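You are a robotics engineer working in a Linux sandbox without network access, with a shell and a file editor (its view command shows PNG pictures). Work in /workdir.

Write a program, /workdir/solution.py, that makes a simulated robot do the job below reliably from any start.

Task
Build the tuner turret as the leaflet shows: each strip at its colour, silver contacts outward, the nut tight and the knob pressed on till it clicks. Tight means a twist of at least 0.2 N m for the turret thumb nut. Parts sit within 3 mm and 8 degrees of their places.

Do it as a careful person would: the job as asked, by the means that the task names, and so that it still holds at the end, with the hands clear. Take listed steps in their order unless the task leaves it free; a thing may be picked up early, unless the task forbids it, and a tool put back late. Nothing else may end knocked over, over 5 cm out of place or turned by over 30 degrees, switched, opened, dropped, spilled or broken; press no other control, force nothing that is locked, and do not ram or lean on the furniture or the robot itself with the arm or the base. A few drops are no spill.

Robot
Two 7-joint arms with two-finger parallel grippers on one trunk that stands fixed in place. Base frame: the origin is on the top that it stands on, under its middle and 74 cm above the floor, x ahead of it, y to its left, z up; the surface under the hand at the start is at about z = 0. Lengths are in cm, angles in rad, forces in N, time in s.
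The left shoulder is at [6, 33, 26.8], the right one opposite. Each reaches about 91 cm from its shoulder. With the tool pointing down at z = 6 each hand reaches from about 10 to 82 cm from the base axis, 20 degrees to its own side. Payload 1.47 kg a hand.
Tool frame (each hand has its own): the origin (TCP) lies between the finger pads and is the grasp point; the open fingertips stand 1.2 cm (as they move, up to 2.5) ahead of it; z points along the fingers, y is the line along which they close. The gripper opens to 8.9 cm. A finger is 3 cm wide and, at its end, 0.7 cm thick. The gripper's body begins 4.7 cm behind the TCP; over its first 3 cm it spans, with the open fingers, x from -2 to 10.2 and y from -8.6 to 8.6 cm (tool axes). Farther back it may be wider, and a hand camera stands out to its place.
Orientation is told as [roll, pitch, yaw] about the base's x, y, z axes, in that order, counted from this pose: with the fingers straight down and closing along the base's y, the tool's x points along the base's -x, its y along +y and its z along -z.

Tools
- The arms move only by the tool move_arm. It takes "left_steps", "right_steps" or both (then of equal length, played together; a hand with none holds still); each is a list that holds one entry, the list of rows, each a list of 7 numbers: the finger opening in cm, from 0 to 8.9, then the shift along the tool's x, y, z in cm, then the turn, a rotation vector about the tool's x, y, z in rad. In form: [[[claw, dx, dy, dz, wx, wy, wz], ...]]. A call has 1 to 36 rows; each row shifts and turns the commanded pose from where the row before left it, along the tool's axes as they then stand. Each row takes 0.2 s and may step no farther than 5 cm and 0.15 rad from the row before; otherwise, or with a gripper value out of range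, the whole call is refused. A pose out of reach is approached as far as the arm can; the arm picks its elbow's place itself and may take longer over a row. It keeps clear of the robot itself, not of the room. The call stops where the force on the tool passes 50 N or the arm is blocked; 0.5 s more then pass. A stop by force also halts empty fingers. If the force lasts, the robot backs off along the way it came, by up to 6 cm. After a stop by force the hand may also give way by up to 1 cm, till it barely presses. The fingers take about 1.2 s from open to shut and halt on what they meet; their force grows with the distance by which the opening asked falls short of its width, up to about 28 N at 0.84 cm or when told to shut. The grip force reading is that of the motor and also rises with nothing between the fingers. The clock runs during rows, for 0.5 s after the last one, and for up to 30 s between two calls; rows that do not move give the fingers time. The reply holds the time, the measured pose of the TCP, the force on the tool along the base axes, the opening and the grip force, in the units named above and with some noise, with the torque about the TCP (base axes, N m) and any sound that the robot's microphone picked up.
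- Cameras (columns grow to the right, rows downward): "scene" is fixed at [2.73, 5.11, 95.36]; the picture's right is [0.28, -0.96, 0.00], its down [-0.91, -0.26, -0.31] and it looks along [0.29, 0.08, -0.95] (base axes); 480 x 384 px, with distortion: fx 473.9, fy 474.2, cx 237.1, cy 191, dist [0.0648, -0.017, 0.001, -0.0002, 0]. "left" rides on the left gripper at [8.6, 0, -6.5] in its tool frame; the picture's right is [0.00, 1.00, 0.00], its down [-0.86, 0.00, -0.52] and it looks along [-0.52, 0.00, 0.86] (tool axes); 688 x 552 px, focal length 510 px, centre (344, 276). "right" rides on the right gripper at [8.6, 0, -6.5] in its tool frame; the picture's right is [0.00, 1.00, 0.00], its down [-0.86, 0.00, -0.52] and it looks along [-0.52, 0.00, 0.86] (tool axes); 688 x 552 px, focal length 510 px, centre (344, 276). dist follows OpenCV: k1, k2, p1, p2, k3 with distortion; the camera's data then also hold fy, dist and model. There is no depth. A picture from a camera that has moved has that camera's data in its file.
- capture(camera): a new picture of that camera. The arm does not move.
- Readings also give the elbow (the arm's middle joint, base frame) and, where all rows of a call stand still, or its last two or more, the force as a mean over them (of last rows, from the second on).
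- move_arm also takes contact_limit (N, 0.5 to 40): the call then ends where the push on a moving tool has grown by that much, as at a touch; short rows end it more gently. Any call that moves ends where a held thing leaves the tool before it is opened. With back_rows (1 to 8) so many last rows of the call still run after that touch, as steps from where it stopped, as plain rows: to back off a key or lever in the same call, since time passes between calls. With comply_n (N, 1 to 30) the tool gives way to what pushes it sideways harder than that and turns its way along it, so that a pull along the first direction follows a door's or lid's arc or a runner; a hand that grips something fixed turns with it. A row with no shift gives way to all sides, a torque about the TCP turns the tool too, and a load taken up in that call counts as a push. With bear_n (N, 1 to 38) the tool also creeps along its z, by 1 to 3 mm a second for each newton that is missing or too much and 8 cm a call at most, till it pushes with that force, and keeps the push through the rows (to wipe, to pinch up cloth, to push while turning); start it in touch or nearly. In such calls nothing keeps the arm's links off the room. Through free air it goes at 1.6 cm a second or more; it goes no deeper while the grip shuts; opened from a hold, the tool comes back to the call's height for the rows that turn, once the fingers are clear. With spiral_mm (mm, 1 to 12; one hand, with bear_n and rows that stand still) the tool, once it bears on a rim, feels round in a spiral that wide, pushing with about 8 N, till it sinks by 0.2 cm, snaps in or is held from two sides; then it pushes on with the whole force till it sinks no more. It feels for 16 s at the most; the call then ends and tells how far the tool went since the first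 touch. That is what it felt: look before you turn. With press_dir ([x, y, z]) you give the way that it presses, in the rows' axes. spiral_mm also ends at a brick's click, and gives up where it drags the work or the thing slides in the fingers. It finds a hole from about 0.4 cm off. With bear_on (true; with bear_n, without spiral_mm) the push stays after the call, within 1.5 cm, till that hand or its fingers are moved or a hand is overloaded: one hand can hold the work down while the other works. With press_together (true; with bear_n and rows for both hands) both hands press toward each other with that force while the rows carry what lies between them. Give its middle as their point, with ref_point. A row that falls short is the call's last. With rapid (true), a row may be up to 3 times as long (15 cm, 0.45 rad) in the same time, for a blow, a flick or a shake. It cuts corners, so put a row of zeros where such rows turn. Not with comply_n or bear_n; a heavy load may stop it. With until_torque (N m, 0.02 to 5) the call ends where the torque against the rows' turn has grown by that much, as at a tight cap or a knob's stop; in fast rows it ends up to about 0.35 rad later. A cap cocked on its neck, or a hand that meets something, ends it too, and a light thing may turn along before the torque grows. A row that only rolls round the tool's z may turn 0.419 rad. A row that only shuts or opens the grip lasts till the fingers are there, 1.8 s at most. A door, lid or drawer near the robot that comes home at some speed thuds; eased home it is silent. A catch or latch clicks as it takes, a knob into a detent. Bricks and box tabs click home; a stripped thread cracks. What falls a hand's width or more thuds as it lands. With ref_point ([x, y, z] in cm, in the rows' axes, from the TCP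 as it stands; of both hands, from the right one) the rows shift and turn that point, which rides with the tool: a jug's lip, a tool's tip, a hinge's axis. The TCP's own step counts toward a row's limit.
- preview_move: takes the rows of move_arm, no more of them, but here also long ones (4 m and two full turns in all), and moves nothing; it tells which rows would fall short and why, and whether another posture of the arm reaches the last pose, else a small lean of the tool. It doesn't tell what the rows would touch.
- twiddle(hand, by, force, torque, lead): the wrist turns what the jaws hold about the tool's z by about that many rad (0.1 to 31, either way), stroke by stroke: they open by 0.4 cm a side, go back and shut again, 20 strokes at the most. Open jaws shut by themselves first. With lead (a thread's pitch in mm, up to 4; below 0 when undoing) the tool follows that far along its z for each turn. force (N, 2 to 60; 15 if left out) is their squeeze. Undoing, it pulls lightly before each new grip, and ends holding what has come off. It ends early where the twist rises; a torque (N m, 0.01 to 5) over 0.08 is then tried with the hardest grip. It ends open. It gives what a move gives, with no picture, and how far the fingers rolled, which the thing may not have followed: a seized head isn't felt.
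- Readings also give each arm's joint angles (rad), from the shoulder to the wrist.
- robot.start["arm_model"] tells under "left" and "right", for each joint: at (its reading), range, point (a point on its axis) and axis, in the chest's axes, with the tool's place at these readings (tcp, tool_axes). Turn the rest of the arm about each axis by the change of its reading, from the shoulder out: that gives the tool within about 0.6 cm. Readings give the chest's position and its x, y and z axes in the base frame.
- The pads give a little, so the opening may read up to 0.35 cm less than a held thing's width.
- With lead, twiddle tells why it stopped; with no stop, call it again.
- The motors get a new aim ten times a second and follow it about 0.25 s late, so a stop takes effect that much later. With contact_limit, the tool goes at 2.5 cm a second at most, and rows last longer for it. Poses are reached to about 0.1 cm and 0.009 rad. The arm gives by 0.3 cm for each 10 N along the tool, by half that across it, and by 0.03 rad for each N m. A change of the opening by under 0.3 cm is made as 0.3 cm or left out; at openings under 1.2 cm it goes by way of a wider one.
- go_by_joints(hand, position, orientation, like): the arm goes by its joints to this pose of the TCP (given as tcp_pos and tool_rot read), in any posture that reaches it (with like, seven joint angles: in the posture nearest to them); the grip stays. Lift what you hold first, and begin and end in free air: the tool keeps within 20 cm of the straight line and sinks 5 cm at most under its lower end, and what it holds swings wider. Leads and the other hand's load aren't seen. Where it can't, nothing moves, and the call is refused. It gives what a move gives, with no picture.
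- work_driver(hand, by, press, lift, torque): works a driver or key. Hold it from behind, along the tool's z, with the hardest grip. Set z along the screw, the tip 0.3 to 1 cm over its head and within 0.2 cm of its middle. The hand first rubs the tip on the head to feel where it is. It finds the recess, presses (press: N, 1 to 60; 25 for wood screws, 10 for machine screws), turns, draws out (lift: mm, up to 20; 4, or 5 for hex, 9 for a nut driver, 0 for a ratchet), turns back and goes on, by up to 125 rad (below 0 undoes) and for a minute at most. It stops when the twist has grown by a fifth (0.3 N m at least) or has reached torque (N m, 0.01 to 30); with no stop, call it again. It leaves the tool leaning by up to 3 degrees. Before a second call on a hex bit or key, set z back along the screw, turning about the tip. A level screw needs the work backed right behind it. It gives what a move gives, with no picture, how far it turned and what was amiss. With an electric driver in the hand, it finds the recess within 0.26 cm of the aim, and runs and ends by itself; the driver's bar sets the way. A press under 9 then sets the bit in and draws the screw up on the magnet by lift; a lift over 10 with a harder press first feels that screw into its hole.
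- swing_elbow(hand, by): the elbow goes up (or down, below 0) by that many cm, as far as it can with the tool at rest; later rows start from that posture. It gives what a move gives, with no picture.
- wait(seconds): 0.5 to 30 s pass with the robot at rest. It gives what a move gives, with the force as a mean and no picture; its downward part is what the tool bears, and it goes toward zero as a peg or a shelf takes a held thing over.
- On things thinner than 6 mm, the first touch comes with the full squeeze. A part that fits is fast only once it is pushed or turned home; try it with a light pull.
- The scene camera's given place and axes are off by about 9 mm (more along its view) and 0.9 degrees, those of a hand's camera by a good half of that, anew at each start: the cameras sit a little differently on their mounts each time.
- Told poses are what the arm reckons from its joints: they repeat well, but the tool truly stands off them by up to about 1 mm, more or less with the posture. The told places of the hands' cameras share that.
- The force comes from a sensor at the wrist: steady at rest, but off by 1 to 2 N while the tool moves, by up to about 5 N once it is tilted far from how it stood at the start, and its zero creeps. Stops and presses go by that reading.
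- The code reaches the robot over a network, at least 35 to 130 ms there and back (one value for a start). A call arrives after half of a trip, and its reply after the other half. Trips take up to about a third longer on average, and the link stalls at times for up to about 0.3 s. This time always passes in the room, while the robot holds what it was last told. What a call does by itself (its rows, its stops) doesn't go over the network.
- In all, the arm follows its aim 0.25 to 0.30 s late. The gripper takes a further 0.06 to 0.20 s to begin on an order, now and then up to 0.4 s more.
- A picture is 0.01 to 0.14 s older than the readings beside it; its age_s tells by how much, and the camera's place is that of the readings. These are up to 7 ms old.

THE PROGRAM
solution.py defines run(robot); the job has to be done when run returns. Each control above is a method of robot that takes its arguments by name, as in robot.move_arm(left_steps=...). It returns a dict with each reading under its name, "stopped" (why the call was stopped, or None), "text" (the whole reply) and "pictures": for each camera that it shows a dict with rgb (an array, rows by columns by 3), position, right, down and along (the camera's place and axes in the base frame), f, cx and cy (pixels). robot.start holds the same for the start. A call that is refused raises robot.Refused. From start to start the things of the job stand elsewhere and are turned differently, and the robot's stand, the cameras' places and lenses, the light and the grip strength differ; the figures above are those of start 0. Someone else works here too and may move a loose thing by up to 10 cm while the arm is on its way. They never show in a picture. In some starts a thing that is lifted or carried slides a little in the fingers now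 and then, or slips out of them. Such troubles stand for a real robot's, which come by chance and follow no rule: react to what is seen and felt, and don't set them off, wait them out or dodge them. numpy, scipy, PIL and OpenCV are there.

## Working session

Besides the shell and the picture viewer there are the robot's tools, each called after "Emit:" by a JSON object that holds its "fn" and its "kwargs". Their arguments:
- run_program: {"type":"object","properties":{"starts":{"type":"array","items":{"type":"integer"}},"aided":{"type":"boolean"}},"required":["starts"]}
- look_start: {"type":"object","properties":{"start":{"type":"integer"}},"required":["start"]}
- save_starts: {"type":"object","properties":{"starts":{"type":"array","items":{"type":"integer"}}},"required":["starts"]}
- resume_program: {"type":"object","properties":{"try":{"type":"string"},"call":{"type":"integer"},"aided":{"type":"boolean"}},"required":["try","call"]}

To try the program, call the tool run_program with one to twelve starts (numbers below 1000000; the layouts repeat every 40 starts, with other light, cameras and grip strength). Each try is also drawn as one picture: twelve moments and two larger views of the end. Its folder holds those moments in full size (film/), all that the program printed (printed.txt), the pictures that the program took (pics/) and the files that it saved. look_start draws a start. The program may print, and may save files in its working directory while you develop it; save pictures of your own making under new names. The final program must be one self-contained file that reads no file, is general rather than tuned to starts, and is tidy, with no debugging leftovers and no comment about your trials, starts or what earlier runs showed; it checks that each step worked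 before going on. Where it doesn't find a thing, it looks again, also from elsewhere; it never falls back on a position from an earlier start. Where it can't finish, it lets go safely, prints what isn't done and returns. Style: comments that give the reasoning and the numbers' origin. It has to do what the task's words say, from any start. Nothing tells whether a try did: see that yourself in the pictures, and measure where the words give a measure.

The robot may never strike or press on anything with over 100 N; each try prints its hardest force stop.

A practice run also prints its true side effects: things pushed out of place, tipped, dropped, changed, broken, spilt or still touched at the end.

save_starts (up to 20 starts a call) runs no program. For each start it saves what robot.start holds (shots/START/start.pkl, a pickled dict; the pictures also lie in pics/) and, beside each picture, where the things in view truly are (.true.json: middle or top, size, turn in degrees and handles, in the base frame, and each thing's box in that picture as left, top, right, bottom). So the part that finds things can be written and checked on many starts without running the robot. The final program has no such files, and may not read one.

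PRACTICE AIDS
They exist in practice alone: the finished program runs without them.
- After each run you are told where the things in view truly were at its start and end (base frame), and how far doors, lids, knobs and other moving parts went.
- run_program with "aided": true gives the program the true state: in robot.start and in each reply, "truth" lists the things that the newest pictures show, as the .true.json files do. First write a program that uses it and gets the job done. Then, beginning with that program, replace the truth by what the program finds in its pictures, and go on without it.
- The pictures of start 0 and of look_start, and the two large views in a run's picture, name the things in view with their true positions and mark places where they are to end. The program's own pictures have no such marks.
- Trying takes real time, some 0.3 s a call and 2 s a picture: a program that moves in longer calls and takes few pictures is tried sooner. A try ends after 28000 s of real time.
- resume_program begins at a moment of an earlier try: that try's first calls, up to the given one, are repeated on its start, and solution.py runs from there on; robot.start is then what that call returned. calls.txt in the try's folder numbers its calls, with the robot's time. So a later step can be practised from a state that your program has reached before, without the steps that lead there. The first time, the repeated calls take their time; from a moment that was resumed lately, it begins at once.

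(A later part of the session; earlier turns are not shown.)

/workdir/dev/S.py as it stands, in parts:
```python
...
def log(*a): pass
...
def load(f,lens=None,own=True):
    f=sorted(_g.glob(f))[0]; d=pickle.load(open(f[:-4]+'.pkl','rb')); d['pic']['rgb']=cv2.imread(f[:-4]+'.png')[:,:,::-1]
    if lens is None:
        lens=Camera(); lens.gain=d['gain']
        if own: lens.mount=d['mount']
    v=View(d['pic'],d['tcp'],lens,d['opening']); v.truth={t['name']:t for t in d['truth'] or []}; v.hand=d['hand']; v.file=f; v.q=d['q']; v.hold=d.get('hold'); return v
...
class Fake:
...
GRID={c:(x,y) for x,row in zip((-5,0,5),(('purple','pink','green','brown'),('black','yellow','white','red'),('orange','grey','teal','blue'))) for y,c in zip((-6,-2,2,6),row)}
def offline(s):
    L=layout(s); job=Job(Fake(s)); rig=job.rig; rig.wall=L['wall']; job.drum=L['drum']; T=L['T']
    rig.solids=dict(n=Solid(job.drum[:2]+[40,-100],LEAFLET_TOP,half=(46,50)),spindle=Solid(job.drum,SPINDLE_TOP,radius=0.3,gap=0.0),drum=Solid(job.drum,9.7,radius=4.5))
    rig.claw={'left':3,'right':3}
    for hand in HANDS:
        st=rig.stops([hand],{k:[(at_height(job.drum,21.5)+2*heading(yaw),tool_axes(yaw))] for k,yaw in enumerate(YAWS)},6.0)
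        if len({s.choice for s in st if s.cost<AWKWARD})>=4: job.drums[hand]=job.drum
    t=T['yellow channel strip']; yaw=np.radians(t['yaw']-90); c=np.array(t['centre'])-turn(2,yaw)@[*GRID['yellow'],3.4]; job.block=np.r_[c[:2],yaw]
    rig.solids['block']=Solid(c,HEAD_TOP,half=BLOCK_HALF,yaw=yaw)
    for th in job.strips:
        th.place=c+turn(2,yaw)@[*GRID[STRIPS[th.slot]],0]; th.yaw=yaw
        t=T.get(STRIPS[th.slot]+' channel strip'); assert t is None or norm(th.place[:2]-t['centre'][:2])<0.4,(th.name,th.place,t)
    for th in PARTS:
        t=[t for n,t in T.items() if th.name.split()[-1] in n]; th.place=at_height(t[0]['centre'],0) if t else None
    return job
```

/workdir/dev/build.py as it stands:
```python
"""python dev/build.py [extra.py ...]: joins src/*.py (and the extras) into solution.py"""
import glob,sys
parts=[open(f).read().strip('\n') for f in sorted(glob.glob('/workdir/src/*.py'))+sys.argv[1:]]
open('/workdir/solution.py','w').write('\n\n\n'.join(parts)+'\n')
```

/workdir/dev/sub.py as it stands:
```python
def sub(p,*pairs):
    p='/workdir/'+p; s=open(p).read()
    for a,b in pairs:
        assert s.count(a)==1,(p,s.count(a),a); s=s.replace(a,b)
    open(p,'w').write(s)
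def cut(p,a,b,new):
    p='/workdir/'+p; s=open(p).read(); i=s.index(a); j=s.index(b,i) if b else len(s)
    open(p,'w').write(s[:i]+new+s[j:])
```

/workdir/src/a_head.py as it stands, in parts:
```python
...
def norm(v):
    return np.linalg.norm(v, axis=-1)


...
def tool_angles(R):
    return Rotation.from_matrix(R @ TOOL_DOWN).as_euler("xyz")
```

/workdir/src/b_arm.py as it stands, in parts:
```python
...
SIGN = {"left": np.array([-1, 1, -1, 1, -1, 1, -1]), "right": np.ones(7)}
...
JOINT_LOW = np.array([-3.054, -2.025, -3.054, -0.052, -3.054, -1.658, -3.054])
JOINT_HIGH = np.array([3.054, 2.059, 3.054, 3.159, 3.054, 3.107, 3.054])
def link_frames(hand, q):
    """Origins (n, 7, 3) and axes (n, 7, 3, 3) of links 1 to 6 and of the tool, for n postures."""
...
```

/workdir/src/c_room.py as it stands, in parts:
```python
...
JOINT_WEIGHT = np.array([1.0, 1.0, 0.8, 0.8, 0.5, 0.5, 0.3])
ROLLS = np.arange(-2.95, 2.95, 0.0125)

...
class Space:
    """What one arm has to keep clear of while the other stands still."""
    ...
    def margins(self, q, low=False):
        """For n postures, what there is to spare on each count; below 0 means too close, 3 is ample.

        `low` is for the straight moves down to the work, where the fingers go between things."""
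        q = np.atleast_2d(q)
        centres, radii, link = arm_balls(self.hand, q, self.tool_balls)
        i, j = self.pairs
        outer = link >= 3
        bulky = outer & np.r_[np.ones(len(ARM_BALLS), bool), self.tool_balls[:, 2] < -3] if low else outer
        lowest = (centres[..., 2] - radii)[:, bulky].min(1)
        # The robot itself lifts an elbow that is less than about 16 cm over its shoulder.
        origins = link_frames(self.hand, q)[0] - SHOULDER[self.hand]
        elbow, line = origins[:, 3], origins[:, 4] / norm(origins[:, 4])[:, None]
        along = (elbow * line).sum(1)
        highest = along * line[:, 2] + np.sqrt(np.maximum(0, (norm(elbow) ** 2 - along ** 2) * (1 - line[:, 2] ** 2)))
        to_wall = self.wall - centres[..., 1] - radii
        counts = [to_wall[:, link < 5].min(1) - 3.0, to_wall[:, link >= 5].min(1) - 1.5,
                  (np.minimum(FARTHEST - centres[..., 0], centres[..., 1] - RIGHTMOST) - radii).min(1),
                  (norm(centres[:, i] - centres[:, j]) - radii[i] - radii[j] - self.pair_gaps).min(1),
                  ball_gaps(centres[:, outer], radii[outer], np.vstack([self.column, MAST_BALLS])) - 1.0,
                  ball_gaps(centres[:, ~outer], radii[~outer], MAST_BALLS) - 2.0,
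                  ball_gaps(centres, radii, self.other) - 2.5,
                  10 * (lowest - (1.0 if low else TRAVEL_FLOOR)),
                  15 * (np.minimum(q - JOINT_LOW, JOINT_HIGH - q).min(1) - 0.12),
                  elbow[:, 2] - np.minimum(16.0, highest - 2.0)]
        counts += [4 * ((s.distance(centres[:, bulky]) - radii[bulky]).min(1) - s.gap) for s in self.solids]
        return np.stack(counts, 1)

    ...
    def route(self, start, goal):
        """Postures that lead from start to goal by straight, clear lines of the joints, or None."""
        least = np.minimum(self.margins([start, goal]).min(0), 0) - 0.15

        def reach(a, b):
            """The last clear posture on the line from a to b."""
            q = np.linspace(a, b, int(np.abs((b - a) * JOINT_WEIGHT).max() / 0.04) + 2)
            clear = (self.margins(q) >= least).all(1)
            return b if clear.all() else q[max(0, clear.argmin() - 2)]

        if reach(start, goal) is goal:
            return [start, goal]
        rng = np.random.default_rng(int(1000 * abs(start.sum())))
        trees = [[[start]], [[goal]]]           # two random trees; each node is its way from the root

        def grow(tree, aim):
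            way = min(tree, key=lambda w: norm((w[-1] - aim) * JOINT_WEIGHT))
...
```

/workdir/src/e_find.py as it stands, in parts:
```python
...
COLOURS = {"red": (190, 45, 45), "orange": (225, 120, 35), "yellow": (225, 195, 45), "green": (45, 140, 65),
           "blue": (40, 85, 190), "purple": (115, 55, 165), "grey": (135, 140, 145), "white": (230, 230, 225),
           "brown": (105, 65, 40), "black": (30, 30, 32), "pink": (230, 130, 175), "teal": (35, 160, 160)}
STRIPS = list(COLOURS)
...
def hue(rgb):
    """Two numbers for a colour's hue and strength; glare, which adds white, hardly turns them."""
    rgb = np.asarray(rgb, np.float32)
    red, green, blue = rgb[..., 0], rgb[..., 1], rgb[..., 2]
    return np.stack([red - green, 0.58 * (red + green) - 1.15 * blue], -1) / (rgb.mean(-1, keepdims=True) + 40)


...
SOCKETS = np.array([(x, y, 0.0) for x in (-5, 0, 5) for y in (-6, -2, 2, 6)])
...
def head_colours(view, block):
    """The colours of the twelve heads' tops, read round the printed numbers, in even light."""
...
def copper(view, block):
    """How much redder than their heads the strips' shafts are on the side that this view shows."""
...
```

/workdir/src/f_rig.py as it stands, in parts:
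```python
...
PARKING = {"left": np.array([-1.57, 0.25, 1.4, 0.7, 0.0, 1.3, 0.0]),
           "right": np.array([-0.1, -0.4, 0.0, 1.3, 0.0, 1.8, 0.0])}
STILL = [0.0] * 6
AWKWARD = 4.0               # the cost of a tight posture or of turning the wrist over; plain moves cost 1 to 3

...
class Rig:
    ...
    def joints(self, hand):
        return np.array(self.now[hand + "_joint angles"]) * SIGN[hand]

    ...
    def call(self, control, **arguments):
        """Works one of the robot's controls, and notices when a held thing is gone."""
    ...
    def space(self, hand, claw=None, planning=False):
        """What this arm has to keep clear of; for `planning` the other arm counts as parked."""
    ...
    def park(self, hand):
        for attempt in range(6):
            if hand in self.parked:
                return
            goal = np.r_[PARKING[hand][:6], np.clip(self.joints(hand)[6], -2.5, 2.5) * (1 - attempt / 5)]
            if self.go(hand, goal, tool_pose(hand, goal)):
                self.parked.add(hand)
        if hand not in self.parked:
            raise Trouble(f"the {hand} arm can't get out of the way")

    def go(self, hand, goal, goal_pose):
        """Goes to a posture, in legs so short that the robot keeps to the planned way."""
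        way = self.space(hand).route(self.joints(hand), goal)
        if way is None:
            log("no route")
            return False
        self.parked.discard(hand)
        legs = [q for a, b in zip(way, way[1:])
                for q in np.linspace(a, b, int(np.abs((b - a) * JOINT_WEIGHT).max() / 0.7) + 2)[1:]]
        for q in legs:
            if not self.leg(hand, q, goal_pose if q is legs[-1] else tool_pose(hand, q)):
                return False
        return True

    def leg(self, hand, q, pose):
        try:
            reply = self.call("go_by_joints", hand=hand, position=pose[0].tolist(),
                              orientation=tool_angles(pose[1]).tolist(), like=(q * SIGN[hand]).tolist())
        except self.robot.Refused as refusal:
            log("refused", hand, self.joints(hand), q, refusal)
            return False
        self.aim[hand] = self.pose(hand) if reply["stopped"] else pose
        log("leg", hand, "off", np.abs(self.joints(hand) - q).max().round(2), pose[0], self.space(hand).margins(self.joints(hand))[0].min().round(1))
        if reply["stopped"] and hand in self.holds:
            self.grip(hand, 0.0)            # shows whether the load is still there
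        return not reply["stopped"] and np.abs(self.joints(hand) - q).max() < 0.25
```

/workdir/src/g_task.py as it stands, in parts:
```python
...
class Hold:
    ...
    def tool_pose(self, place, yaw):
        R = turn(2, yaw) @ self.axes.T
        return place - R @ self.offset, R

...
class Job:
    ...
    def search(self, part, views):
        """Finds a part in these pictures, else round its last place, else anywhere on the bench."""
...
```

```bash
cd /workdir && python - <<'EOF'
exec(open('/workdir/dev/S.py').read())
import re
seen=set()
rig=Rig(Fake(0)); rig.wall=54; rig.solids={}
for f in sorted(_g.glob('/workdir/runs/0[12]*/log.txt')):
    for l in open(f):
        m=re.match(r'refused (\w+) (?:\[([^\]]*)\] )?\[([^\]]*)\] it',l)
        if m and m[3] not in seen:
            seen.add(m[3]); h=m[1]; q=np.array(m[3].split(),float); p,R=tool_pose(h,q)
            o=link_frames(h,q)[0][0]
            s=''
            if m[2]:
                a=np.array(m[2].split(),float); P=np.array([tool_pose(h,x)[0] for x in np.linspace(a,q,20)]); s=f'from {P[0].round()} sink {min(P[0,2],P[-1,2])-P[:,2].min():.1f}'
            print(f[14:25],h[0],q,p.round(),'z',R[:,2].round(1),'x',R[:,0].round(1),'m',rig.space(h,planning=True).margins(q)[0][[3,4,6,9]].round(),s)
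Q=[]
for f in _g.glob('/workdir/runs/02[13]*/log.txt'):
    for l in open(f):
        m=re.match(r'travel (\w+) (\S+) (\S+) \[(.*)\]',l)
        if m: Q.append([float(x) for x in m[4].split()])
Q=np.array(Q); print(np.sort(Q[:,0]+Q[:,2])[[0,1,2,5,10,20,-20,-10,-8,-6,-5,-4,-3,-2,-1]])
print(tool_pose('left',PARKING['left']),tool_pose('right',PARKING['right']))
EOF
```

```text
016_start1/ r [-0.64  0.55  2.31  2.43  2.7  -1.14  0.38] [ 12. -11.  21.] z [ 0.  0. -1.] x [-0. -1. -0.] m [ 3.  8. 17. 11.] 
016_start1/ r [-0.61  0.57  2.3   2.44  2.68 -1.15  0.4 ] [ 12. -11.  21.] z [ 0. -0. -1.] x [ 0. -1.  0.] m [ 3.  8. 17. 11.] 
016_start2/ l [-2.44 -0.85  0.37  2.73 -2.85 -1.24  1.9 ] [ 5. 22. 21.] z [ 0. -0. -1.] x [ 0.5 -0.9  0. ] m [-1.  5. 29.  7.] 
016_start2/ l [-2.59 -0.9   0.42  2.74 -2.8  -1.27  2.81] [ 5. 22. 21.] z [-0. -0. -1.] x [-0.5 -0.9  0. ] m [-1.  6. 30.  6.] 
016_start2/ l [-2.85 -1.01  0.5   2.76 -2.71 -1.35  1.53] [ 5. 22. 21.] z [-0. -0. -1.] x [ 0.5 -0.9  0. ] m [-1.  6. 30.  3.] 
017_start0/ l [-1.64  0.44  1.71  1.31  0.93  0.41  1.47] [66. 17. 77.] z [0.9 0.3 0.2] x [ 0.3 -0.3 -0.9] m [ 4. 23. 30. 11.] 
017_start0/ l [-1.75  0.39  1.75  1.3   0.97  0.45  1.38] [64. 16. 79.] z [0.9 0.3 0.2] x [ 0.3 -0.4 -0.9] m [ 4. 22. 29. 11.] 
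018_start1/ l [-1.79  0.43  1.75  1.32  0.96  0.38 -1.21] [63. 11. 78.] z [1.  0.2 0.2] x [-0.2 -0.1  1. ] m [ 4. 21. 26. 11.] 
018_start1/ l [-1.18 -0.    0.77  2.02  1.51 -0.3  -0.55] [54. -4. 40.] z [ 0.7 -0.6 -0.4] x [-0.3 -0.7  0.6] m [ 5. 33. 24. 13.] 
018_start1/ l [-0.91 -0.05  0.65  1.97  1.51 -0.22 -0.52] [61.  6. 45.] z [ 0.8 -0.5 -0.3] x [-0.2 -0.8  0.6] m [ 5. 34. 31. 13.] 
018_start1/ l [-0.52 -0.08  0.23  2.    1.45  0.39 -0.35] [66. 18. 43.] z [ 0.9  0.1 -0.4] x [ 0.2 -0.9  0.3] m [ 5. 33. 38. 14.] 
018_start1/ l [-0.67 -0.12  0.23  2.1   1.37 -0.02 -0.46] [57.  1. 42.] z [ 0.8 -0.4 -0.4] x [-0.1 -0.8  0.6] m [ 5. 31. 26. 14.] 
018_start3/ l [-0.9   0.23  0.9   2.    0.95 -0.05 -1.33] [71. 24. 33.] z [ 0.9  0.  -0.5] x [0.5 0.2 0.8] m [ 4. 37. 41. 12.] 
018_start35 l [-1.29  0.4   1.73  1.28  0.91  0.44 -0.38] [66. 41. 79.] z [0.7 0.7 0.2] x [ 0.4 -0.6  0.7] m [ 5. 28. 38. 11.] 
018_start35 l [-1.13 -0.04  1.05  1.18 -0.78  0.54 -1.03] [63. 26. 83.] z [ 0.9 -0.4  0. ] x [ 0.4  0.9 -0.2] m [ 5. 31. 43. 13.] 
018_start37 l [-1.12 -0.2   1.13  2.39 -1.42 -1.48  1.41] [38. 61. 41.] z [ 0.2  1.  -0.1] x [0.5 0.  0.8] m [ 4. 27. 43. 13.] 
018_start37 l [-1.12 -0.23  1.14  2.38 -1.34 -1.48  1.33] [39. 62. 42.] z [ 0.2  1.  -0.1] x [ 0.4 -0.   0.9] m [ 4. 28. 43. 13.] 
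018_start37 l [-1.06 -0.21  1.2   2.39 -1.33 -1.3   0.8 ] [39. 66. 39.] z [ 0.2  1.  -0.2] x [-0.   0.2  1. ] m [ 5. 27. 43. 13.] 
018_start4/ l [-2.12  0.83  2.52  2.47  1.65 -0.39 -1.35] [52. 34. 40.] z [ 0.9  0.3 -0.3] x [ 0.4 -0.5  0.7] m [ 4. 17. 28.  7.] 
018_start4/ l [-2.1   0.84  2.5   2.47  1.61 -0.4  -1.33] [52. 33. 40.] z [ 0.9  0.3 -0.3] x [ 0.4 -0.5  0.7] m [ 4. 16. 28.  7.] 
018_start4/ l [-1.68  0.01  1.43  2.36 -1.48 -0.73  1.36] [56. 43. 29.] z [ 0.7  0.5 -0.5] x [ 0.6 -0.1  0.8] m [ 4. 27. 45. 13.] 
021_start22 l [-0.81  0.01 -0.55  2.08  0.01  1.05  0.74] [ 16. -13.  21.] z [ 0. -0. -1.] x [-0.5 -0.9 -0. ] m [ 5. 10. -3. 13.] from [ 16. -12.  21.] sink 0.0
021_start22 l [-1.24  0.01 -0.12  2.08  0.    1.05  1.26] [ 16. -13.  21.] z [-0. -0. -1.] x [-0.9 -0.5  0. ] m [ 4. 10. -1. 13.] from [ 24. -12.  17.] sink 0.0
021_start22 l [-1.02  0.01 -0.33  2.08  0.    1.05  1.26] [ 16. -13.  21.] z [-0. -0. -1.] x [-0.9 -0.5  0. ] m [ 4. 11. -1. 13.] from [ 16. -13.  21.] sink 0.0
021_start22 l [-0.88  0.01 -0.47  2.08  0.01  1.05  0.74] [ 16. -13.  21.] z [ 0. -0. -1.] x [-0.5 -0.9 -0. ] m [ 5. 11. -3. 13.] from [ 16. -13.  21.] sink 0.0
021_start22 l [-1.12  0.01 -0.24  2.08  0.    1.05  1.26] [ 16. -13.  21.] z [-0. -0. -1.] x [-0.9 -0.5  0. ] m [ 4. 10. -1. 13.] from [ 23. -12.  17.] sink 0.0
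021_start22 l [-0.98  0.01 -0.37  2.08  0.    1.05  0.74] [ 16. -13.  21.] z [-0. -0. -1.] x [-0.5 -0.9  0. ] m [ 5. 11. -3. 13.] from [ 23. -12.  17.] sink 0.0
023_start45 l [-2.05  0.35  1.52  1.19  1.11  0.57 -1.11] [51. -8. 80.] z [ 1.  -0.1  0.2] x [-0.2 -0.2  1. ] m [ 5. 15. 13. 11.] from [52. 11. 80.] sink 0.0
023_start45 l [-1.94  0.4   1.72  1.23  1.04  0.53 -1.24] [57.  4. 82.] z [0.9 0.2 0.3] x [-0.3 -0.1  1. ] m [ 4. 17. 22. 11.] from [52. 11. 80.] sink 0.0
023_start45 l [-1.76  0.45  1.81  1.1   0.81  0.7  -1.48] [57. 17. 86.] z [0.9 0.5 0.2] x [-0.4  0.3  0.9] m [ 4. 18. 27. 11.] from [52. 11. 80.] sink 0.0
023_start45 l [-1.77 -0.02  1.06  1.27 -0.79  0.42 -1.52] [51. -7. 80.] z [ 0.5 -0.8  0. ] x [ 0.6  0.4 -0.7] m [ 4. 24. 18. 13.] from [52. 11. 80.] sink 0.3
023_start45 l [-1.58  0.02  0.92  1.27 -0.84  0.43 -1.45] [52. -7. 78.] z [ 0.6 -0.8 -0. ] x [ 0.7  0.4 -0.6] m [ 4. 24. 18. 13.] from [52. 11. 80.] sink 0.0
023_start45 l [-1.9  -0.08  1.13  1.26 -0.73  0.41 -1.61] [50. -6. 82.] z [ 0.5 -0.9  0. ] x [ 0.6  0.3 -0.7] m [ 4. 26. 18. 13.] from [52. 11. 80.] sink 0.1
023_start47 l [ 1.29 -0.78  1.15  1.37 -0.54  2.51  0.85] [-13.  36.  58.] z [ 0.9  0.2 -0.5] x [0.2 0.7 0.7] m [ 4.  3. 26.  6.] from [-23.  31.  35.] sink 0.0
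023_start63 l [-0.6   0.77  2.63  0.39  0.33  2.36  2.72] [19. 32. 77.] z [-0.8  0.5 -0.4] x [ 0.4 -0.  -0.9] m [ 5. 26. 33.  8.] from [ 8. 40. 76.] sink 0.0
023_start69 l [-1.79 -0.13  1.04  1.35 -0.87  0.49  1.6 ] [50. -6. 78.] z [ 0.4 -0.9 -0. ] x [-0.6 -0.3  0.8] m [ 4. 27. 18. 13.] from [52. 11. 80.] sink 0.0
023_start69 l [-1.86 -0.05  0.93  1.34 -0.87  0.49  1.8 ] [ 41. -17.  76.] z [ 0.3 -1.  -0.1] x [-0.8 -0.2  0.6] m [ 4. 22.  6. 13.] from [52. 11. 80.] sink 0.0
023_start69 l [-1.79 -0.13  1.04  1.35 -0.87  0.49  0.55] [50. -6. 78.] z [ 0.4 -0.9 -0. ] x [0.3 0.2 0.9] m [ 5. 27. 19. 13.] from [52. 11. 80.] sink 0.0
023_start69 l [-1.86 -0.1   0.93  1.37 -0.86  0.49  1.97] [ 42. -15.  76.] z [ 0.3 -1.  -0. ] x [-0.8 -0.3  0.5] m [ 4. 24.  7. 13.] from [52. 11. 80.] sink 0.0
023_start69 l [-1.92 -0.02  1.03  1.28 -0.85  0.5   1.62] [ 42. -16.  78.] z [ 0.3 -1.  -0. ] x [-0.7 -0.2  0.7] m [ 4. 22.  7. 13.] from [52. 11. 80.] sink 0.0
023_start69 l [-1.85 -0.05  0.93  1.34 -0.87  0.49  0.75] [ 41. -16.  76.] z [ 0.3 -1.  -0.1] x [ 0.1 -0.   1. ] m [ 5. 23.  7. 13.] from [52. 11. 80.] sink 0.0
023_start69 l [-1.9  -0.19  1.07  1.36 -0.81  0.45  1.49] [49. -6. 79.] z [ 0.4 -0.9  0. ] x [-0.5 -0.2  0.8] m [ 4. 29. 17. 13.] from [52. 11. 80.] sink 0.0
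023_start78 l [ 0.24 -1.12  0.15  2.45 -0.55 -1.   -1.93] [ 9. 55. 80.] z [0.2 0.6 0.8] x [ 0.2  0.7 -0.7] m [ 4. 24. 38.  1.] from [45. 55. 63.] sink 0.0
[-2.26 -2.25 -2.24 -1.97 -1.36 -1.36  1.47  1.87  3.67  5.33  5.38  5.38  5.38  5.49  5.49]
(array([52.34, 11.16, 80.17]), array([[ 0.41, -0.17,  0.9 ],
       [-0.29, -0.95, -0.05],
       [ 0.86, -0.24, -0.44]])) (array([ 38.7 , -36.28,  64.11]), array([[ 0.9 , -0.1 ,  0.43],
       [-0.09, -1.  , -0.04],
       [ 0.43,  0.  , -0.9 ]]))
```

```bash
cd /workdir && cat > /tmp/t3.py <<'EOF'
def run(robot):
    rig=Rig(robot); rig.wall=79; h='left'; rig.solids={}
    rig.park('right'); rig.park('left')
    base=np.array([-1.57,0.25,1.4,0.7,0.0,1.3,-1.8])
    def attempt(name,q,like=True,quiet=False):
        p,R=tool_pose(h,q); k=dict(like=(q*SIGN[h]).tolist()) if like else {}
        try:
            t=rig.now['time_s']
            rig.call('go_by_joints',hand=h,position=p.tolist(),orientation=tool_angles(R).tolist(),**k)
            if not quiet: print(name,'ok',q,'off',np.abs(rig.joints(h)-q).max().round(2),p.round(),tool_angles(R).round(1),round(rig.now['time_s']-t,1))
            return True
        except robot.Refused as r: print(name,'REFUSED',q,p.round(),tool_angles(R).round(1)); return False
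    attempt('base',base)
    for g in ([-1.94,0.4,1.72,1.23,1.04,0.53,-1.24],[-1.77,-0.02,1.06,1.27,-0.79,0.42,-1.52]):
        g=np.array(g)
        for s in (1.0,0.75,0.5,0.25,1.3,1.6):
            if attempt(f's{s}',base+s*(g-base)): attempt('back',base,quiet=True)
        for k in range(7):
            q=g.copy(); q[k]=base[k]
            if attempt(f'keep{k+1}',q): attempt('back',base,quiet=True)
        for s in (0.25,0.5,0.75,1.0): attempt(f'step{s}',base+s*(g-base))
        for s in (0.5,0.0): attempt(f'step{s}',base+s*(g-base),quiet=True)
EOF
python dev/build.py dev/hooks.py /tmp/t3.py
```

```text
(no output)
```

Emit:
{"fn": "run_program", "kwargs": {"starts": [37]}}

```text
start 37: the program ran to its end; ended at 77 s after 58 calls; force stops 0; side effects: none; picture: runs/025_start37/film.png
truly, at the start (base frame, cm): red channel strip middle [15.9, 45.2, 3.9], turned -83.0 degrees; orange channel strip middle [9.6, 56.5, 3.9], turned -83.0 degrees; yellow channel strip middle [15.0, 53.1, 3.9], turned -83.0 degrees; green channel strip middle [20.4, 49.7, 3.9], turned -83.0 degrees; blue channel strip middle [10.9, 44.6, 3.9], turned -83.0 degrees; purple channel strip middle [19.5, 57.7, 3.9], turned -83.0 degrees; grey channel strip middle [10.0, 52.6, 3.9], turned -83.0 degrees; white channel strip middle [15.5, 49.2, 3.9], turned -83.0 degrees; brown channel strip middle [20.9, 45.8, 3.9], turned -83.0 degrees; black channel strip middle [14.6, 57.1, 3.9], turned -83.0 degrees; pink channel strip middle [20.0, 53.7, 3.9], turned -83.0 degrees; teal channel strip middle [10.5, 48.6, 3.9], turned -83.0 degrees; retaining plate middle [22.4, 19.4, 0.7], turned -98.0 degrees; detent star middle [35.2, 25.7, 0.6], turned 160.0 degrees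; turret thumb nut middle [5.8, 19.4, 0.7], turned 48.0 degrees; channel knob middle [31.9, 16.4, 1.0], turned 87.0 degrees
truly, at the end (base frame, cm): red channel strip middle [15.9, 45.2, 3.9], turned -83.0 degrees; orange channel strip middle [9.6, 56.5, 3.9], turned -83.0 degrees; yellow channel strip middle [15.0, 53.1, 3.9], turned -83.0 degrees; green channel strip middle [20.4, 49.7, 3.9], turned -83.0 degrees; blue channel strip middle [10.9, 44.6, 3.9], turned -83.0 degrees; purple channel strip middle [19.5, 57.7, 3.9], turned -83.0 degrees; grey channel strip middle [10.0, 52.6, 3.9], turned -83.0 degrees; white channel strip middle [15.5, 49.2, 3.9], turned -83.0 degrees; brown channel strip middle [20.9, 45.8, 3.9], turned -83.0 degrees; black channel strip middle [14.6, 57.1, 3.9], turned -83.0 degrees; pink channel strip middle [20.0, 53.7, 3.9], turned -83.0 degrees; teal channel strip middle [10.5, 48.6, 3.9], turned -83.0 degrees; retaining plate middle [22.4, 19.4, 0.7], turned -98.0 degrees; detent star middle [35.2, 25.7, 0.6], turned 160.0 degrees; turret thumb nut middle [5.8, 19.4, 0.7], turned 48.0 degrees; channel knob middle [31.9, 16.4, 1.0], turned 87.0 degrees
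12. 82.] [ 2.7  1.4 -0.2]
keep3 REFUSED [-1.94  0.4   1.4   1.23  1.04  0.53 -1.24] [ 52. -12.  74.] [-2.6  1.4  0.5]
keep4 ok [-1.94  0.4   1.72  0.7   1.04  0.53 -1.24] off 0.02 [ 35.   0. 103.] [ 3.   0.8 -0.1] 2.2
keep5 ok [-1.94  0.4   1.72  1.23  0.    0.53 -1.24] off 1.59 [58.  1. 77.] [ 1.4  0.7 -1.8] 2.7
keep6 REFUSED [-1.94  0.4   1.72  1.23  1.04  1.3  -1.24] [54. 23. 76.] [ 1.6  1.5 -0.6]
keep7 REFUSED [-1.94  0.4   1.72  1.23  1.04  0.53 -1.8 ] [57.  4. 82.] [ 2.1  1.  -1. ]
step0.25 ok [-1.66  0.29  1.48  0.83  0.26  1.11 -1.66] off 0.03 [55. 12. 81.] [ 1.3  0.4 -1.5] 1.2
step0.5 ok [-1.75  0.33  1.56  0.96  0.52  0.92 -1.52] off 0.01 [57. 12. 83.] [ 1.5  0.8 -1.4] 1.1
step0.75 ok [-1.85  0.36  1.64  1.1   0.78  0.72 -1.38] off 0.04 [57.  9. 83.] [ 1.9  1.2 -1. ] 1.0
step1.0 ok [-1.94  0.4   1.72  1.23  1.04  0.53 -1.24] off 0.03 [57.  4. 82.] [-3.   1.3  0.4] 1.3
s1.0 REFUSED [-1.77 -0.02  1.06  1.27 -0.79  0.42 -1.52] [51. -7. 80.] [ 1.6 -0.7 -2.6]
s0.75 REFUSED [-1.72  0.05  1.15  1.13 -0.59  0.64 -1.59] [52. -5. 80.] [ 1.4 -0.5 -2.4]
s0.5 ok [-1.67  0.11  1.23  0.98 -0.4   0.86 -1.66] off 0.08 [53. -1. 80.] [ 1.3 -0.3 -2.2] 1.5
s0.25 ok [-1.62  0.18  1.31  0.84 -0.2   1.08 -1.73] off 0.13 [53.  4. 80.] [ 1.2 -0.1 -1.9] 1.1
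s1.3 REFUSED [-1.83 -0.1   0.96  1.44 -1.03  0.16 -1.44] [50. -9. 77.] [ 1.8 -0.9 -2.7]
s1.6 ok [-1.89 -0.18  0.86  1.61 -1.26 -0.11 -1.35] off 1.03 [ 49. -10.  70.] [ 1.8 -1.2 -2.7] 3.4
keep1 REFUSED [-1.57 -0.02  1.06  1.27 -0.79  0.42 -1.52] [58.  2. 80.] [ 1.6 -0.7 -2.4]
keep2 ok [-1.77  0.25  1.06  1.27 -0.79  0.42 -1.52] off 3.05 [ 48. -20.  70.] [ 1.4 -0.5 -2.5] 4.5
keep3 REFUSED [-1.77 -0.02  1.4   1.27 -0.79  0.42 -1.52] [62. 10. 79.] [ 1.6 -0.7 -2.2]
keep4 ok [-1.77 -0.02  1.06  0.7  -0.79  0.42 -1.52] off 0.2 [ 35.   7. 106.] [ 2.2 -0.4 -2.9] 1.9
keep5 REFUSED [-1.77 -0.02  1.06  1.27  0.    0.42 -1.52] [53. -6. 79.] [ 1.5  0.  -2.3]
keep6 ok [-1.77 -0.02  1.06  1.27 -0.79  1.3  -1.52] off 0.14 [ 37. -13.  64.] [ 0.7 -0.7 -2.6] 2.0
keep7 REFUSED [-1.77 -0.02  1.06  1.27 -0.79  0.42 -1.8 ] [51. -7. 80.] [ 1.6 -1.  -2.6]
step0.25 ok [-1.62  0.18  1.31  0.84 -0.2   1.08 -1.73] off 0.1 [53.  4. 80.] [ 1.2 -0.1 -1.9] 1.2
step0.5 ok [-1.67  0.11  1.23  0.98 -0.4   0.86 -1.66] off 0.14 [53. -1. 80.] [ 1.3 -0.3 -2.2] 1.0
step0.75 ok [-1.72  0.05  1.15  1.13 -0.59  0.64 -1.59] off 0.15 [52. -5. 80.] [ 1.4 -0.5 -2.4] 1.1
step1.0 ok [-1.77 -0.02  1.06  1.27 -0.79  0.42 -1.52] off 0.15 [51. -7. 80.] [ 1.6 -0.7 -2.6] 1.1
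```

```bash
cd /workdir && cat > /tmp/e3.py <<'EOF'
exec(open('dev/sub.py').read())
sub('src/c_room.py',
('''                  15 * (np.minimum(q - JOINT_LOW, JOINT_HIGH - q).min(1) - 0.12),
''','''                  15 * (np.minimum(q - JOINT_LOW, JOINT_HIGH - q).min(1) - 0.12),
                  15 * (2.6 - np.abs(q[:, 0] + q[:, 2])),       # the forearm never swings round behind the robot
'''),
('''        least = np.minimum(self.margins([start, goal]).min(0), 0) - 0.15

        def reach(a, b):
            """The last clear posture on the line from a to b."""
            q = np.linspace(a, b, int(np.abs((b - a) * JOINT_WEIGHT).max() / 0.04) + 2)
            clear = (self.margins(q) >= least).all(1)
''','''        ends = self.margins([start, goal])
        wanted = np.r_[UNDER_WAY, np.zeros(ends.shape[1] - len(UNDER_WAY))]

        def reach(a, b):
            """The last clear posture on the line from a to b."""
            q = np.linspace(a, b, int(np.abs((b - a) * JOINT_WEIGHT).max() / 0.04) + 2)
            # From a tight end the room has to grow, by 2 cm for each rad.
            grown = ends + 2.0 * np.sign(wanted) * norm((q[:, None] - [start, goal]) * JOINT_WEIGHT)[..., None]
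            clear = (self.margins(q) >= np.minimum(grown.min(1), wanted) - 0.15).all(1)
'''),
('''ROLLS = np.arange''','''# Under way the robot's elbow strays up to 0.1 rad from the plan; the first counts of Space.margins allow for that.
UNDER_WAY = (2.5, 1.5, 0.0, 0.0, 1.0, 1.5, 1.5)
ROLLS = np.arange'''))
sub('src/f_rig.py',
('''            goal = np.r_[PARKING[hand][:6], np.clip(self.joints(hand)[6], -2.5, 2.5) * (1 - attempt / 5)]
''','''            now = self.joints(hand)
            goal = np.r_[PARKING[hand][:6], np.clip(now[6], -2.5, 2.5) * (1 - attempt / 5)]
            if now[5] < 0 and attempt < 3:          # a wrist that is turned over may stay so
                goal[4:6] = 2.6 * np.sign(now[4]), -1.3
'''),
('''        legs = [q for a, b in zip(way, way[1:])
                for q in np.linspace(a, b, int(np.abs((b - a) * JOINT_WEIGHT).max() / 0.7) + 2)[1:]]
        for q in legs:
            if not self.leg(hand, q, goal_pose if q is legs[-1] else tool_pose(hand, q)):
                return False
        return True

    def leg(self, hand, q, pose):
        try:
''','''        legs = [q for a, b in zip(way, way[1:]) for q in np.linspace(a, b, int(np.abs((b - a) / LEG).max()) + 2)[1:]]
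        return all(self.leg(hand, q, goal_pose if q is legs[-1] else tool_pose(hand, q)) for q in legs)

    def leg(self, hand, q, pose, halvings=2):
        """Tells whether the arm got to this posture. A leg that is refused is often taken in halves."""
        try:
'''),
('''            log("refused", hand, self.joints(hand), q, refusal)
            return False
''','''            log("refused", hand, self.joints(hand), q, refusal)
            half = (self.joints(hand) + q) / 2
            return (halvings > 0 and self.leg(hand, half, tool_pose(hand, half), halvings - 1)
                    and self.leg(hand, q, pose, halvings - 1))
'''),
('''STILL = [0.0] * 6
''','''LEG = np.array([0.45] * 6 + [1.0])      # over longer legs the robot may pick another posture than the one asked for
STILL = [0.0] * 6
'''))
EOF
python /tmp/e3.py; cat > /tmp/rt.py <<'EOF'
exec(open('dev/S.py').read())
import re,time
for r in sys.argv[1:]:
    s=int(r.split('start')[1]); job=offline(s); rig=job.rig; last={}; res=[]; T=0
    rig.now=dict(rig.now); rig.now['left_opening']=rig.now['right_opening']=3.0
    prev=None
    for l in open(r+'/log.txt'):
        m=re.match(r'travel (\w+) (\S+) (\S+) \[(.*)\]',l)
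        if not m: continue
        h=m[1]; q=np.array(m[4].split(),float)
        if abs(q[0]+q[2])>2.6: continue
        sp=rig.space(h,planning=True); pairs=[]
        if prev and prev[0]==h: pairs=[(prev[1],q)]
        else:
            def park(h,now):
                g=np.r_[PARKING[h][:6],np.clip(now[6],-2.5,2.5)]
                if now[5]<0: g[4:6]=2.6*np.sign(now[4]),-1.3
                return g
            pairs=[(last.get(h,PARKING[h]),q)]
            if prev: 
                last[prev[0]]=park(*prev); t=time.time(); w=rig.space(prev[0],planning=True).route(prev[1],last[prev[0]]); T+=time.time()-t; res.append('P-' if w is None else f'p{len(w)-1}')
        for a,b in pairs:
            t=time.time(); w=sp.route(a,b); T+=time.time()-t; res.append('--' if w is None else str(len(w)-1))
            if w is None: print('   fail',h,a,b,sp.margins([a,b])[:,:7].round(1).tolist())
        prev=h,q
    print(s,rig.wall,' '.join(res),f'{T:.0f}s',flush=True)
EOF
(python /tmp/rt.py runs/023_start{45,47,59,63} runs/021_start22 & python /tmp/rt.py runs/023_start{69,71,72,78} runs/021_start37; wait) | cut -c1-260
```

```text
Traceback (most recent call last):
  File "/tmp/rt.py", line 4, in <module>
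    s=int(r.split('start')[1]); job=offline(s); rig=job.rig; last={}; res=[]; T=0
                                    ~~~~~~~^^^
  File "<string>", line 41, in offline
  File "<string>", line 36, in __init__
  File "<string>", line 5, in start
FileNotFoundError: [Errno 2] No such file or directory: '/workdir/shots/45/start.pkl'
Traceback (most recent call last):
  File "/tmp/rt.py", line 4, in <module>
    s=int(r.split('start')[1]); job=offline(s); rig=job.rig; last={}; res=[]; T=0
                                    ~~~~~~~^^^
  File "<string>", line 41, in offline
  File "<string>", line 36, in __init__
  File "<string>", line 5, in start
FileNotFoundError: [Errno 2] No such file or directory: '/workdir/shots/69/start.pkl'
```

```bash
cd /workdir && sed -i 's/Job(Fake(s))/Job(Fake(s%40))/' dev/S.py; (python /tmp/rt.py runs/023_start{45,47,59,63} runs/021_start22 & python /tmp/rt.py runs/023_start{69,71,72,78} runs/021_start37; wait) | cut -c1-260
```

```text
45 53.487742363890746 1 1 p1 1 2 1 1 1 2 p1 1 1 1 1 2 1 p1 2 1 1 1 1 2 2 2 1 1 1 1 1 1 1 1 1 1 1 1 1 1 1 1 1 1 1 1 1 1 1 1 1 1 p1 1 1 1 1 1 1 1 1 p1 2 1 1 1s
69 59.341376315328816 1 1 p1 1 2 1 1 1 1 p1 1 1 1 1 1 p1 2 5 4 1 1 1 1 1 1 1 1 1 1 1 1 1 1 1 1 1 1 1 1 1 1 1 p1 1 1 1 1 1 2 1 p1 1 1 2 2 1 2 3 2 3 1 2 2 1 1 1 3s
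47 53.67924635554476 1 1 p1 1 2 1 1 1 2 p1 1 1 1 1 2 p1 4 1 1 1 1 5 1 1 1 1 1 1 1 1 1 1 1 1 1 1 1 1 1 1 1 1 1 1 1 2 2 2 2 2 2 p1 1 1 1 1 1 1 1 1 1 2s
71 53.6346437132499 1 1 p1 1 2 1 1 1 2 p1 1 1 1 1 2 p1 3 1 p3 1 2 3 p1 2 1 1 1 1 1 1 1 1 1 1 1 1 1 1 1 1 1 1 1 1 1 p1 1 1 1 1 1 1 1 1 1 1 1 1 1 1 1s
59 53.73796694659122 1 1 p1 1 2 1 1 1 2 p1 1 1 1 1 2 3 p1 2 1 1 1 1 1 1 1 1 1 1 1 1 1 1 1 1 1 1 1 1 1 1 1 1 p1 1 1 1 1 1 2 1 1 1 2 1 1 1s
63 53.716332968412296 1 1 p1 1 3 1 1 1 2 p1 1 1 1 1 2 2 1 1 p1 1 1 1 1 1 1 1 1 1 1 1 1 1 1 1 1 1 1 1 1 1 1 p1 1 1 1 1 1 1 p1 2 1 1 p1 1 1 1 1s
72 53.571791567488 1 1 p1 1 2 1 1 1 2 p1 1 1 1 1 2 p1 4 1 1 1 1 2 1 1 1 1 1 1 1 1 1 1 1 1 1 1 1 1 1 1 1 1 1 p1 1 1 2 1 1 1 1 1 1 1 1 1 1 3 1 1 2s
78 69.15316790236795 1 1 p1 1 3 1 1 1 1 1 1 1 1 1 1 1 1 1 1 1 1 1 1 1 1 1 1 1 1 1 1 1 1 1 1 1 1 1 1 1 1 1 1 1 1 1 1 2 1 0s
22 48.67741208164543 1 1 p1 1 3 1 1 1 1 p2 1 1 1 1 2 1 2 1 1 p1 1 2 3 1 1 1 2 2 1 1 1 1 1 1 1 1 1 1 1 1 1 2 3 p1 1 p1 1 1 1 1 1 1 1 1 1 1 1 1 1 1 1 1 1 1 1 1 1 1 1 1 1 1 1 1 3 2 2 1 1 1 p3 1 1 1 1 1 2 1 1 2s
37 79.24042595952815 1 1 p1 1 1 1 1 1 1 1 1 1 1 2 1 1 1 1 1 2 1 1 1 1 1 1 1 1 1 1 1 1 2 1 2 2 1 1 1 1 2 1 1 1 1 1 1 1 1s
```

```bash
cd /workdir && cat > /tmp/col.py <<'EOF'
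exec(open('dev/S.py').read())
import re
from itertools import combinations
def costs_of(view,block):
    wanted=np.array(list(COLOURS.values()),float); seen=head_colours(view,block)
    lightness=np.log(wanted.mean(1)+30)[:,None]-np.log(seen.mean(1)+30)
    return norm(hue(wanted)[:,None]-hue(seen))**2+0.5*(lightness-lightness.mean())**2, seen
true=np.array([[k for k,s in enumerate(SOCKETS) if tuple(s[:2])==GRID[c]][0] for c in STRIPS])
for r in sorted(_g.glob('runs/02[13]_*')+_g.glob('runs/018*')):
    m=re.search(r'^block \[([^\]]*)\]',open(r+'/log.txt').read(),re.M)
    if not m: continue
    block=np.array(m[1].split(),float); out=[]
    for f in sorted(_g.glob(r+'/v*block.png')):
        v=load(f); C,seen=costs_of(v,block)
        g=min((C[i,true[j]]+C[j,true[i]]-C[i,true[i]]-C[j,true[j]],STRIPS[i],STRIPS[j]) for i,j in combinations(range(12),2))
        side,red=copper(v,block)
        out.append(f"{g[0]:.2f} {g[1]}/{g[2]} k{seen[true[9]].mean():.0f} g{seen[true[6]].mean():.0f} w{seen[true[7]].mean():.0f} cu{side:+.0f} {red:.2f}")
    print(r[5:],' | '.join(out))
EOF
python /tmp/col.py
```

```text
018_start1 0.21 grey/white k32 g107 w189 cu+1 0.16 | 0.17 grey/white k49 g129 w205 cu-1 0.46
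018_start3 0.23 red/orange k38 g99 w189 cu+1 0.11 | 0.17 grey/white k75 g119 w189 cu-1 0.55
018_start35 0.21 grey/white k47 g105 w187 cu+1 0.08 | 0.21 grey/white k37 g111 w199 cu-1 0.49
018_start37 0.24 grey/white k43 g96 w189 cu+1 0.11 | 0.14 grey/white k45 g147 w211 cu-1 0.57
018_start4 0.21 red/orange k44 g112 w202 cu+1 0.12 | 0.19 grey/white k47 g112 w191 cu-1 0.55
021_start22 0.26 grey/white k31 g95 w196 cu+1 0.15 | 0.13 grey/white k63 g143 w196 cu-1 0.49
021_start37 0.19 grey/white k44 g110 w185 cu+1 0.12 | 0.17 grey/white k60 g124 w195 cu-1 0.53
023_start45 0.13 grey/white k68 g136 w188 cu-1 0.61 | 0.24 grey/white k45 g96 w190 cu+1 0.13
023_start47 0.26 grey/white k34 g94 w200 cu+1 0.14 | 0.24 grey/white k44 g109 w212 cu-1 0.51
023_start59 0.13 grey/white k35 g146 w201 cu-1 0.51 | 0.27 red/orange k36 g81 w185 cu+1 0.11
023_start63 0.21 red/orange k52 g89 w181 cu+1 0.13 | 0.10 grey/white k69 g135 w168 cu-1 0.58
023_start69 0.19 grey/white k54 g113 w186 cu-1 0.51 | 0.19 grey/white k38 g101 w175 cu+1 0.12
023_start71 0.24 grey/white k33 g92 w188 cu+1 0.18 | 0.11 grey/white k70 g145 w189 cu-1 0.54
023_start72 0.22 grey/white k29 g98 w182 cu+1 0.12 | 0.17 grey/white k56 g113 w180 cu-1 0.48
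023_start78 0.14 orange/yellow k71 g112 w182 cu-1 0.51 | 0.16 red/orange k36 g91 w186 cu+1 0.11
```

```bash
cd /workdir && grep -h "^part\|^search\|SETBACK\|^picture.*\(plate\|collar\)\|lying" runs/023_start78/log.txt | grep -v channel | cut -c1-150 | tail -42; echo; grep -h "^part" runs/023*/log.txt | awk '{n=$2; s=$(NF-1); p=$NF; if(!(n in ms)||s<ms[n])ms[n]=s; a[n]=a[n]" "s"/"p} END{for(n in a)print n,a[n]}'
```

```text
picture v049_left_plate
part retaining plate [28.16  5.73] 1.0 0.54
TRUTH retaining plate lying err [0.04 0.07 0.  ] tilt 0 dyaw -1.0
picture v050_left_plate
part retaining plate [28.12  5.83] 0.99 0.44
TRUTH retaining plate lying err [ 0.08 -0.03  0.  ] tilt 0 dyaw -1.0
SETBACK the retaining plate slipped out of the fingers [28.14  5.86  9.98]
picture v051_left_plate
search retaining plate (np.float64(0.9973933100700378), array([28.18,  5.69,  0.  ]))
picture v052_left_plate
part retaining plate [28.2   5.68] 1.0 0.52
TRUTH retaining plate lying err [0.   0.12 0.  ] tilt 0 dyaw 9.0
picture v053_left_plate
part retaining plate [28.14  5.75] 1.0 0.53
TRUTH retaining plate lying err [0.06 0.05 0.  ] tilt 0 dyaw 9.0
picture v054_left_plate
search detent star (np.float64(0.9997764229774475), array([36.66, 28.4 ,  0.  ]))
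part detent star [36.59 28.13] 1.0 0.85
TRUTH detent star lying err [-0.09  0.07  0.  ] tilt 0 dyaw 2.0
part detent star [36.53 28.15] 0.99 0.51
TRUTH detent star lying err [-0.03  0.05  0.  ] tilt 0 dyaw 2.0
search nylon collar (np.float64(0.9971688985824585), array([31.92, 17.08,  0.  ]))
picture v059_left_collar
part nylon collar [31.65 16.33] 0.1 0.12
SETBACK the nylon collar isn't where it was 
picture v060_left_collar
search nylon collar (np.float64(0.9990814328193665), array([31.7 , 15.16,  0.  ]))
picture v061_left_collar
part nylon collar [31.75 15.09] 1.0 0.94
TRUTH nylon collar lying err [-0.05  0.11  0.  ] tilt 0 dyaw -8.0
picture v062_left_collar
part nylon collar [31.75 15.11] 1.0 0.69
TRUTH nylon collar lying err [-0.05  0.09  0.  ] tilt 0 dyaw -8.0
picture v063_left_collar
search thumb nut (np.float64(0.9396257400512695), array([ 4.69, 19.58,  0.  ]))
part thumb nut [ 5.07 18.93] 0.68 0.75
TRUTH turret thumb nut lying err [0.03 0.07 0.  ] tilt 0 dyaw 11.0
part thumb nut [ 5.08 18.95] 0.99 0.69
TRUTH turret thumb nut lying err [0.02 0.05 0.  ] tilt 0 dyaw 11.0
search knob (np.float64(0.9389278292655945), array([-1.44, 11.34,  0.  ]))
part knob [-0.93 11.21] 1.0 0.86
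part knob [-0.92 11.17] 0.81 0.47

retaining  1.0/0.62 1.0/0.45 1.0/0.6 1.0/0.54 1.0/0.68 1.0/0.59 1.0/0.62 1.0/0.41 1.0/0.68 1.0/0.32 1.0/0.61 1.0/0.48 1.0/0.77 1.0/0.53 1.0/0.72 1.0/0.44 -0.06/0.17 1.0/0.54 0.99/0.44 1.0/0.52 1.0/0.53
thumb  0.86/0.91 0.99/0.61 0.94/0.95 0.87/0.7 0.99/0.85 0.95/0.76 0.92/0.86 0.89/0.84 0.98/0.92 0.86/0.66 0.97/0.91 0.86/0.88 0.98/0.75 1.0/0.82 0.68/0.75 0.99/0.69
detent  1.0/0.81 1.0/0.85 1.0/0.83 1.0/0.73 0.99/0.9 1.0/0.91 0.96/0.74 1.0/0.56 1.0/0.83 0.99/0.53 0.98/0.88 1.0/0.67 1.0/0.53 0.83/0.72 1.0/0.85 0.99/0.51
nylon  1.0/0.81 0.71/0.84 1.0/0.8 0.88/0.82 1.0/0.76 0.97/0.71 0.99/0.96 0.95/0.82 1.0/0.84 1.0/0.84 1.0/0.84 0.95/0.71 1.0/0.9 1.0/0.81 1.0/0.91 1.0/0.82 0.1/0.12 1.0/0.94 1.0/0.69
knob  0.83/0.82 0.76/0.66 0.99/0.87 0.92/0.58 0.92/0.94 0.9/0.61 0.91/0.8 0.84/0.75 -2.0/0.0 0.88/0.88 0.9/0.78 0.96/0.91 0.87/0.64 0.94/0.82 0.92/0.56 1.0/0.86 0.81/0.47
```

```bash
cd /workdir && grep -n "===== retaining" -A14 runs/023_start78/log.txt | cut -c1-170; grep -n "^calibration" runs/023_start78/log.txt
```

```text
416:===== retaining plate
417-search retaining plate (np.float64(0.9173117876052856), array([28.3,  7.2,  0. ]))
418-  move_arm left t=485.9 p=[19.13, 21.38, 20.57] F=[0.2, 0.4, -0.3] o=3.88  
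419-travel left -0.3 1.6 [-2.07  0.67  1.69  2.05  2.44 -1.27 -0.1 ]
420-leg left off 0.1 [49.02 19.7  36.03] 4.5
421-leg left off 0.05 [46.88 -1.77 56.82] 4.6
422-leg left off 0.07 [ 27.4  -16.45  40.24] 5.0
423-leg left off 0.01 [28.3   7.2  20.95] 4.0
424-take retaining plate left (np.float64(0.0), 0.0) [28.3  7.2  0. ]
425-  move_arm left t=496.0 p=[28.36, 7.16, 20.95] F=[0.2, 0.4, -0.3] o=3.88  
426-picture v047_left_plate
427-part retaining plate [28.12  6.42] -0.06 0.17
428-SETBACK the retaining plate isn't where it was 
429-picture v048_left_plate
430-search retaining plate (np.float64(0.9992707371711731), array([28.18,  5.76,  0.  ]))
41:calibration [22.014, 22.905, 3.149, -0.205, -0.227, -0.012, -0.007, -0.003, -0.008] 0.7799256505576209
```

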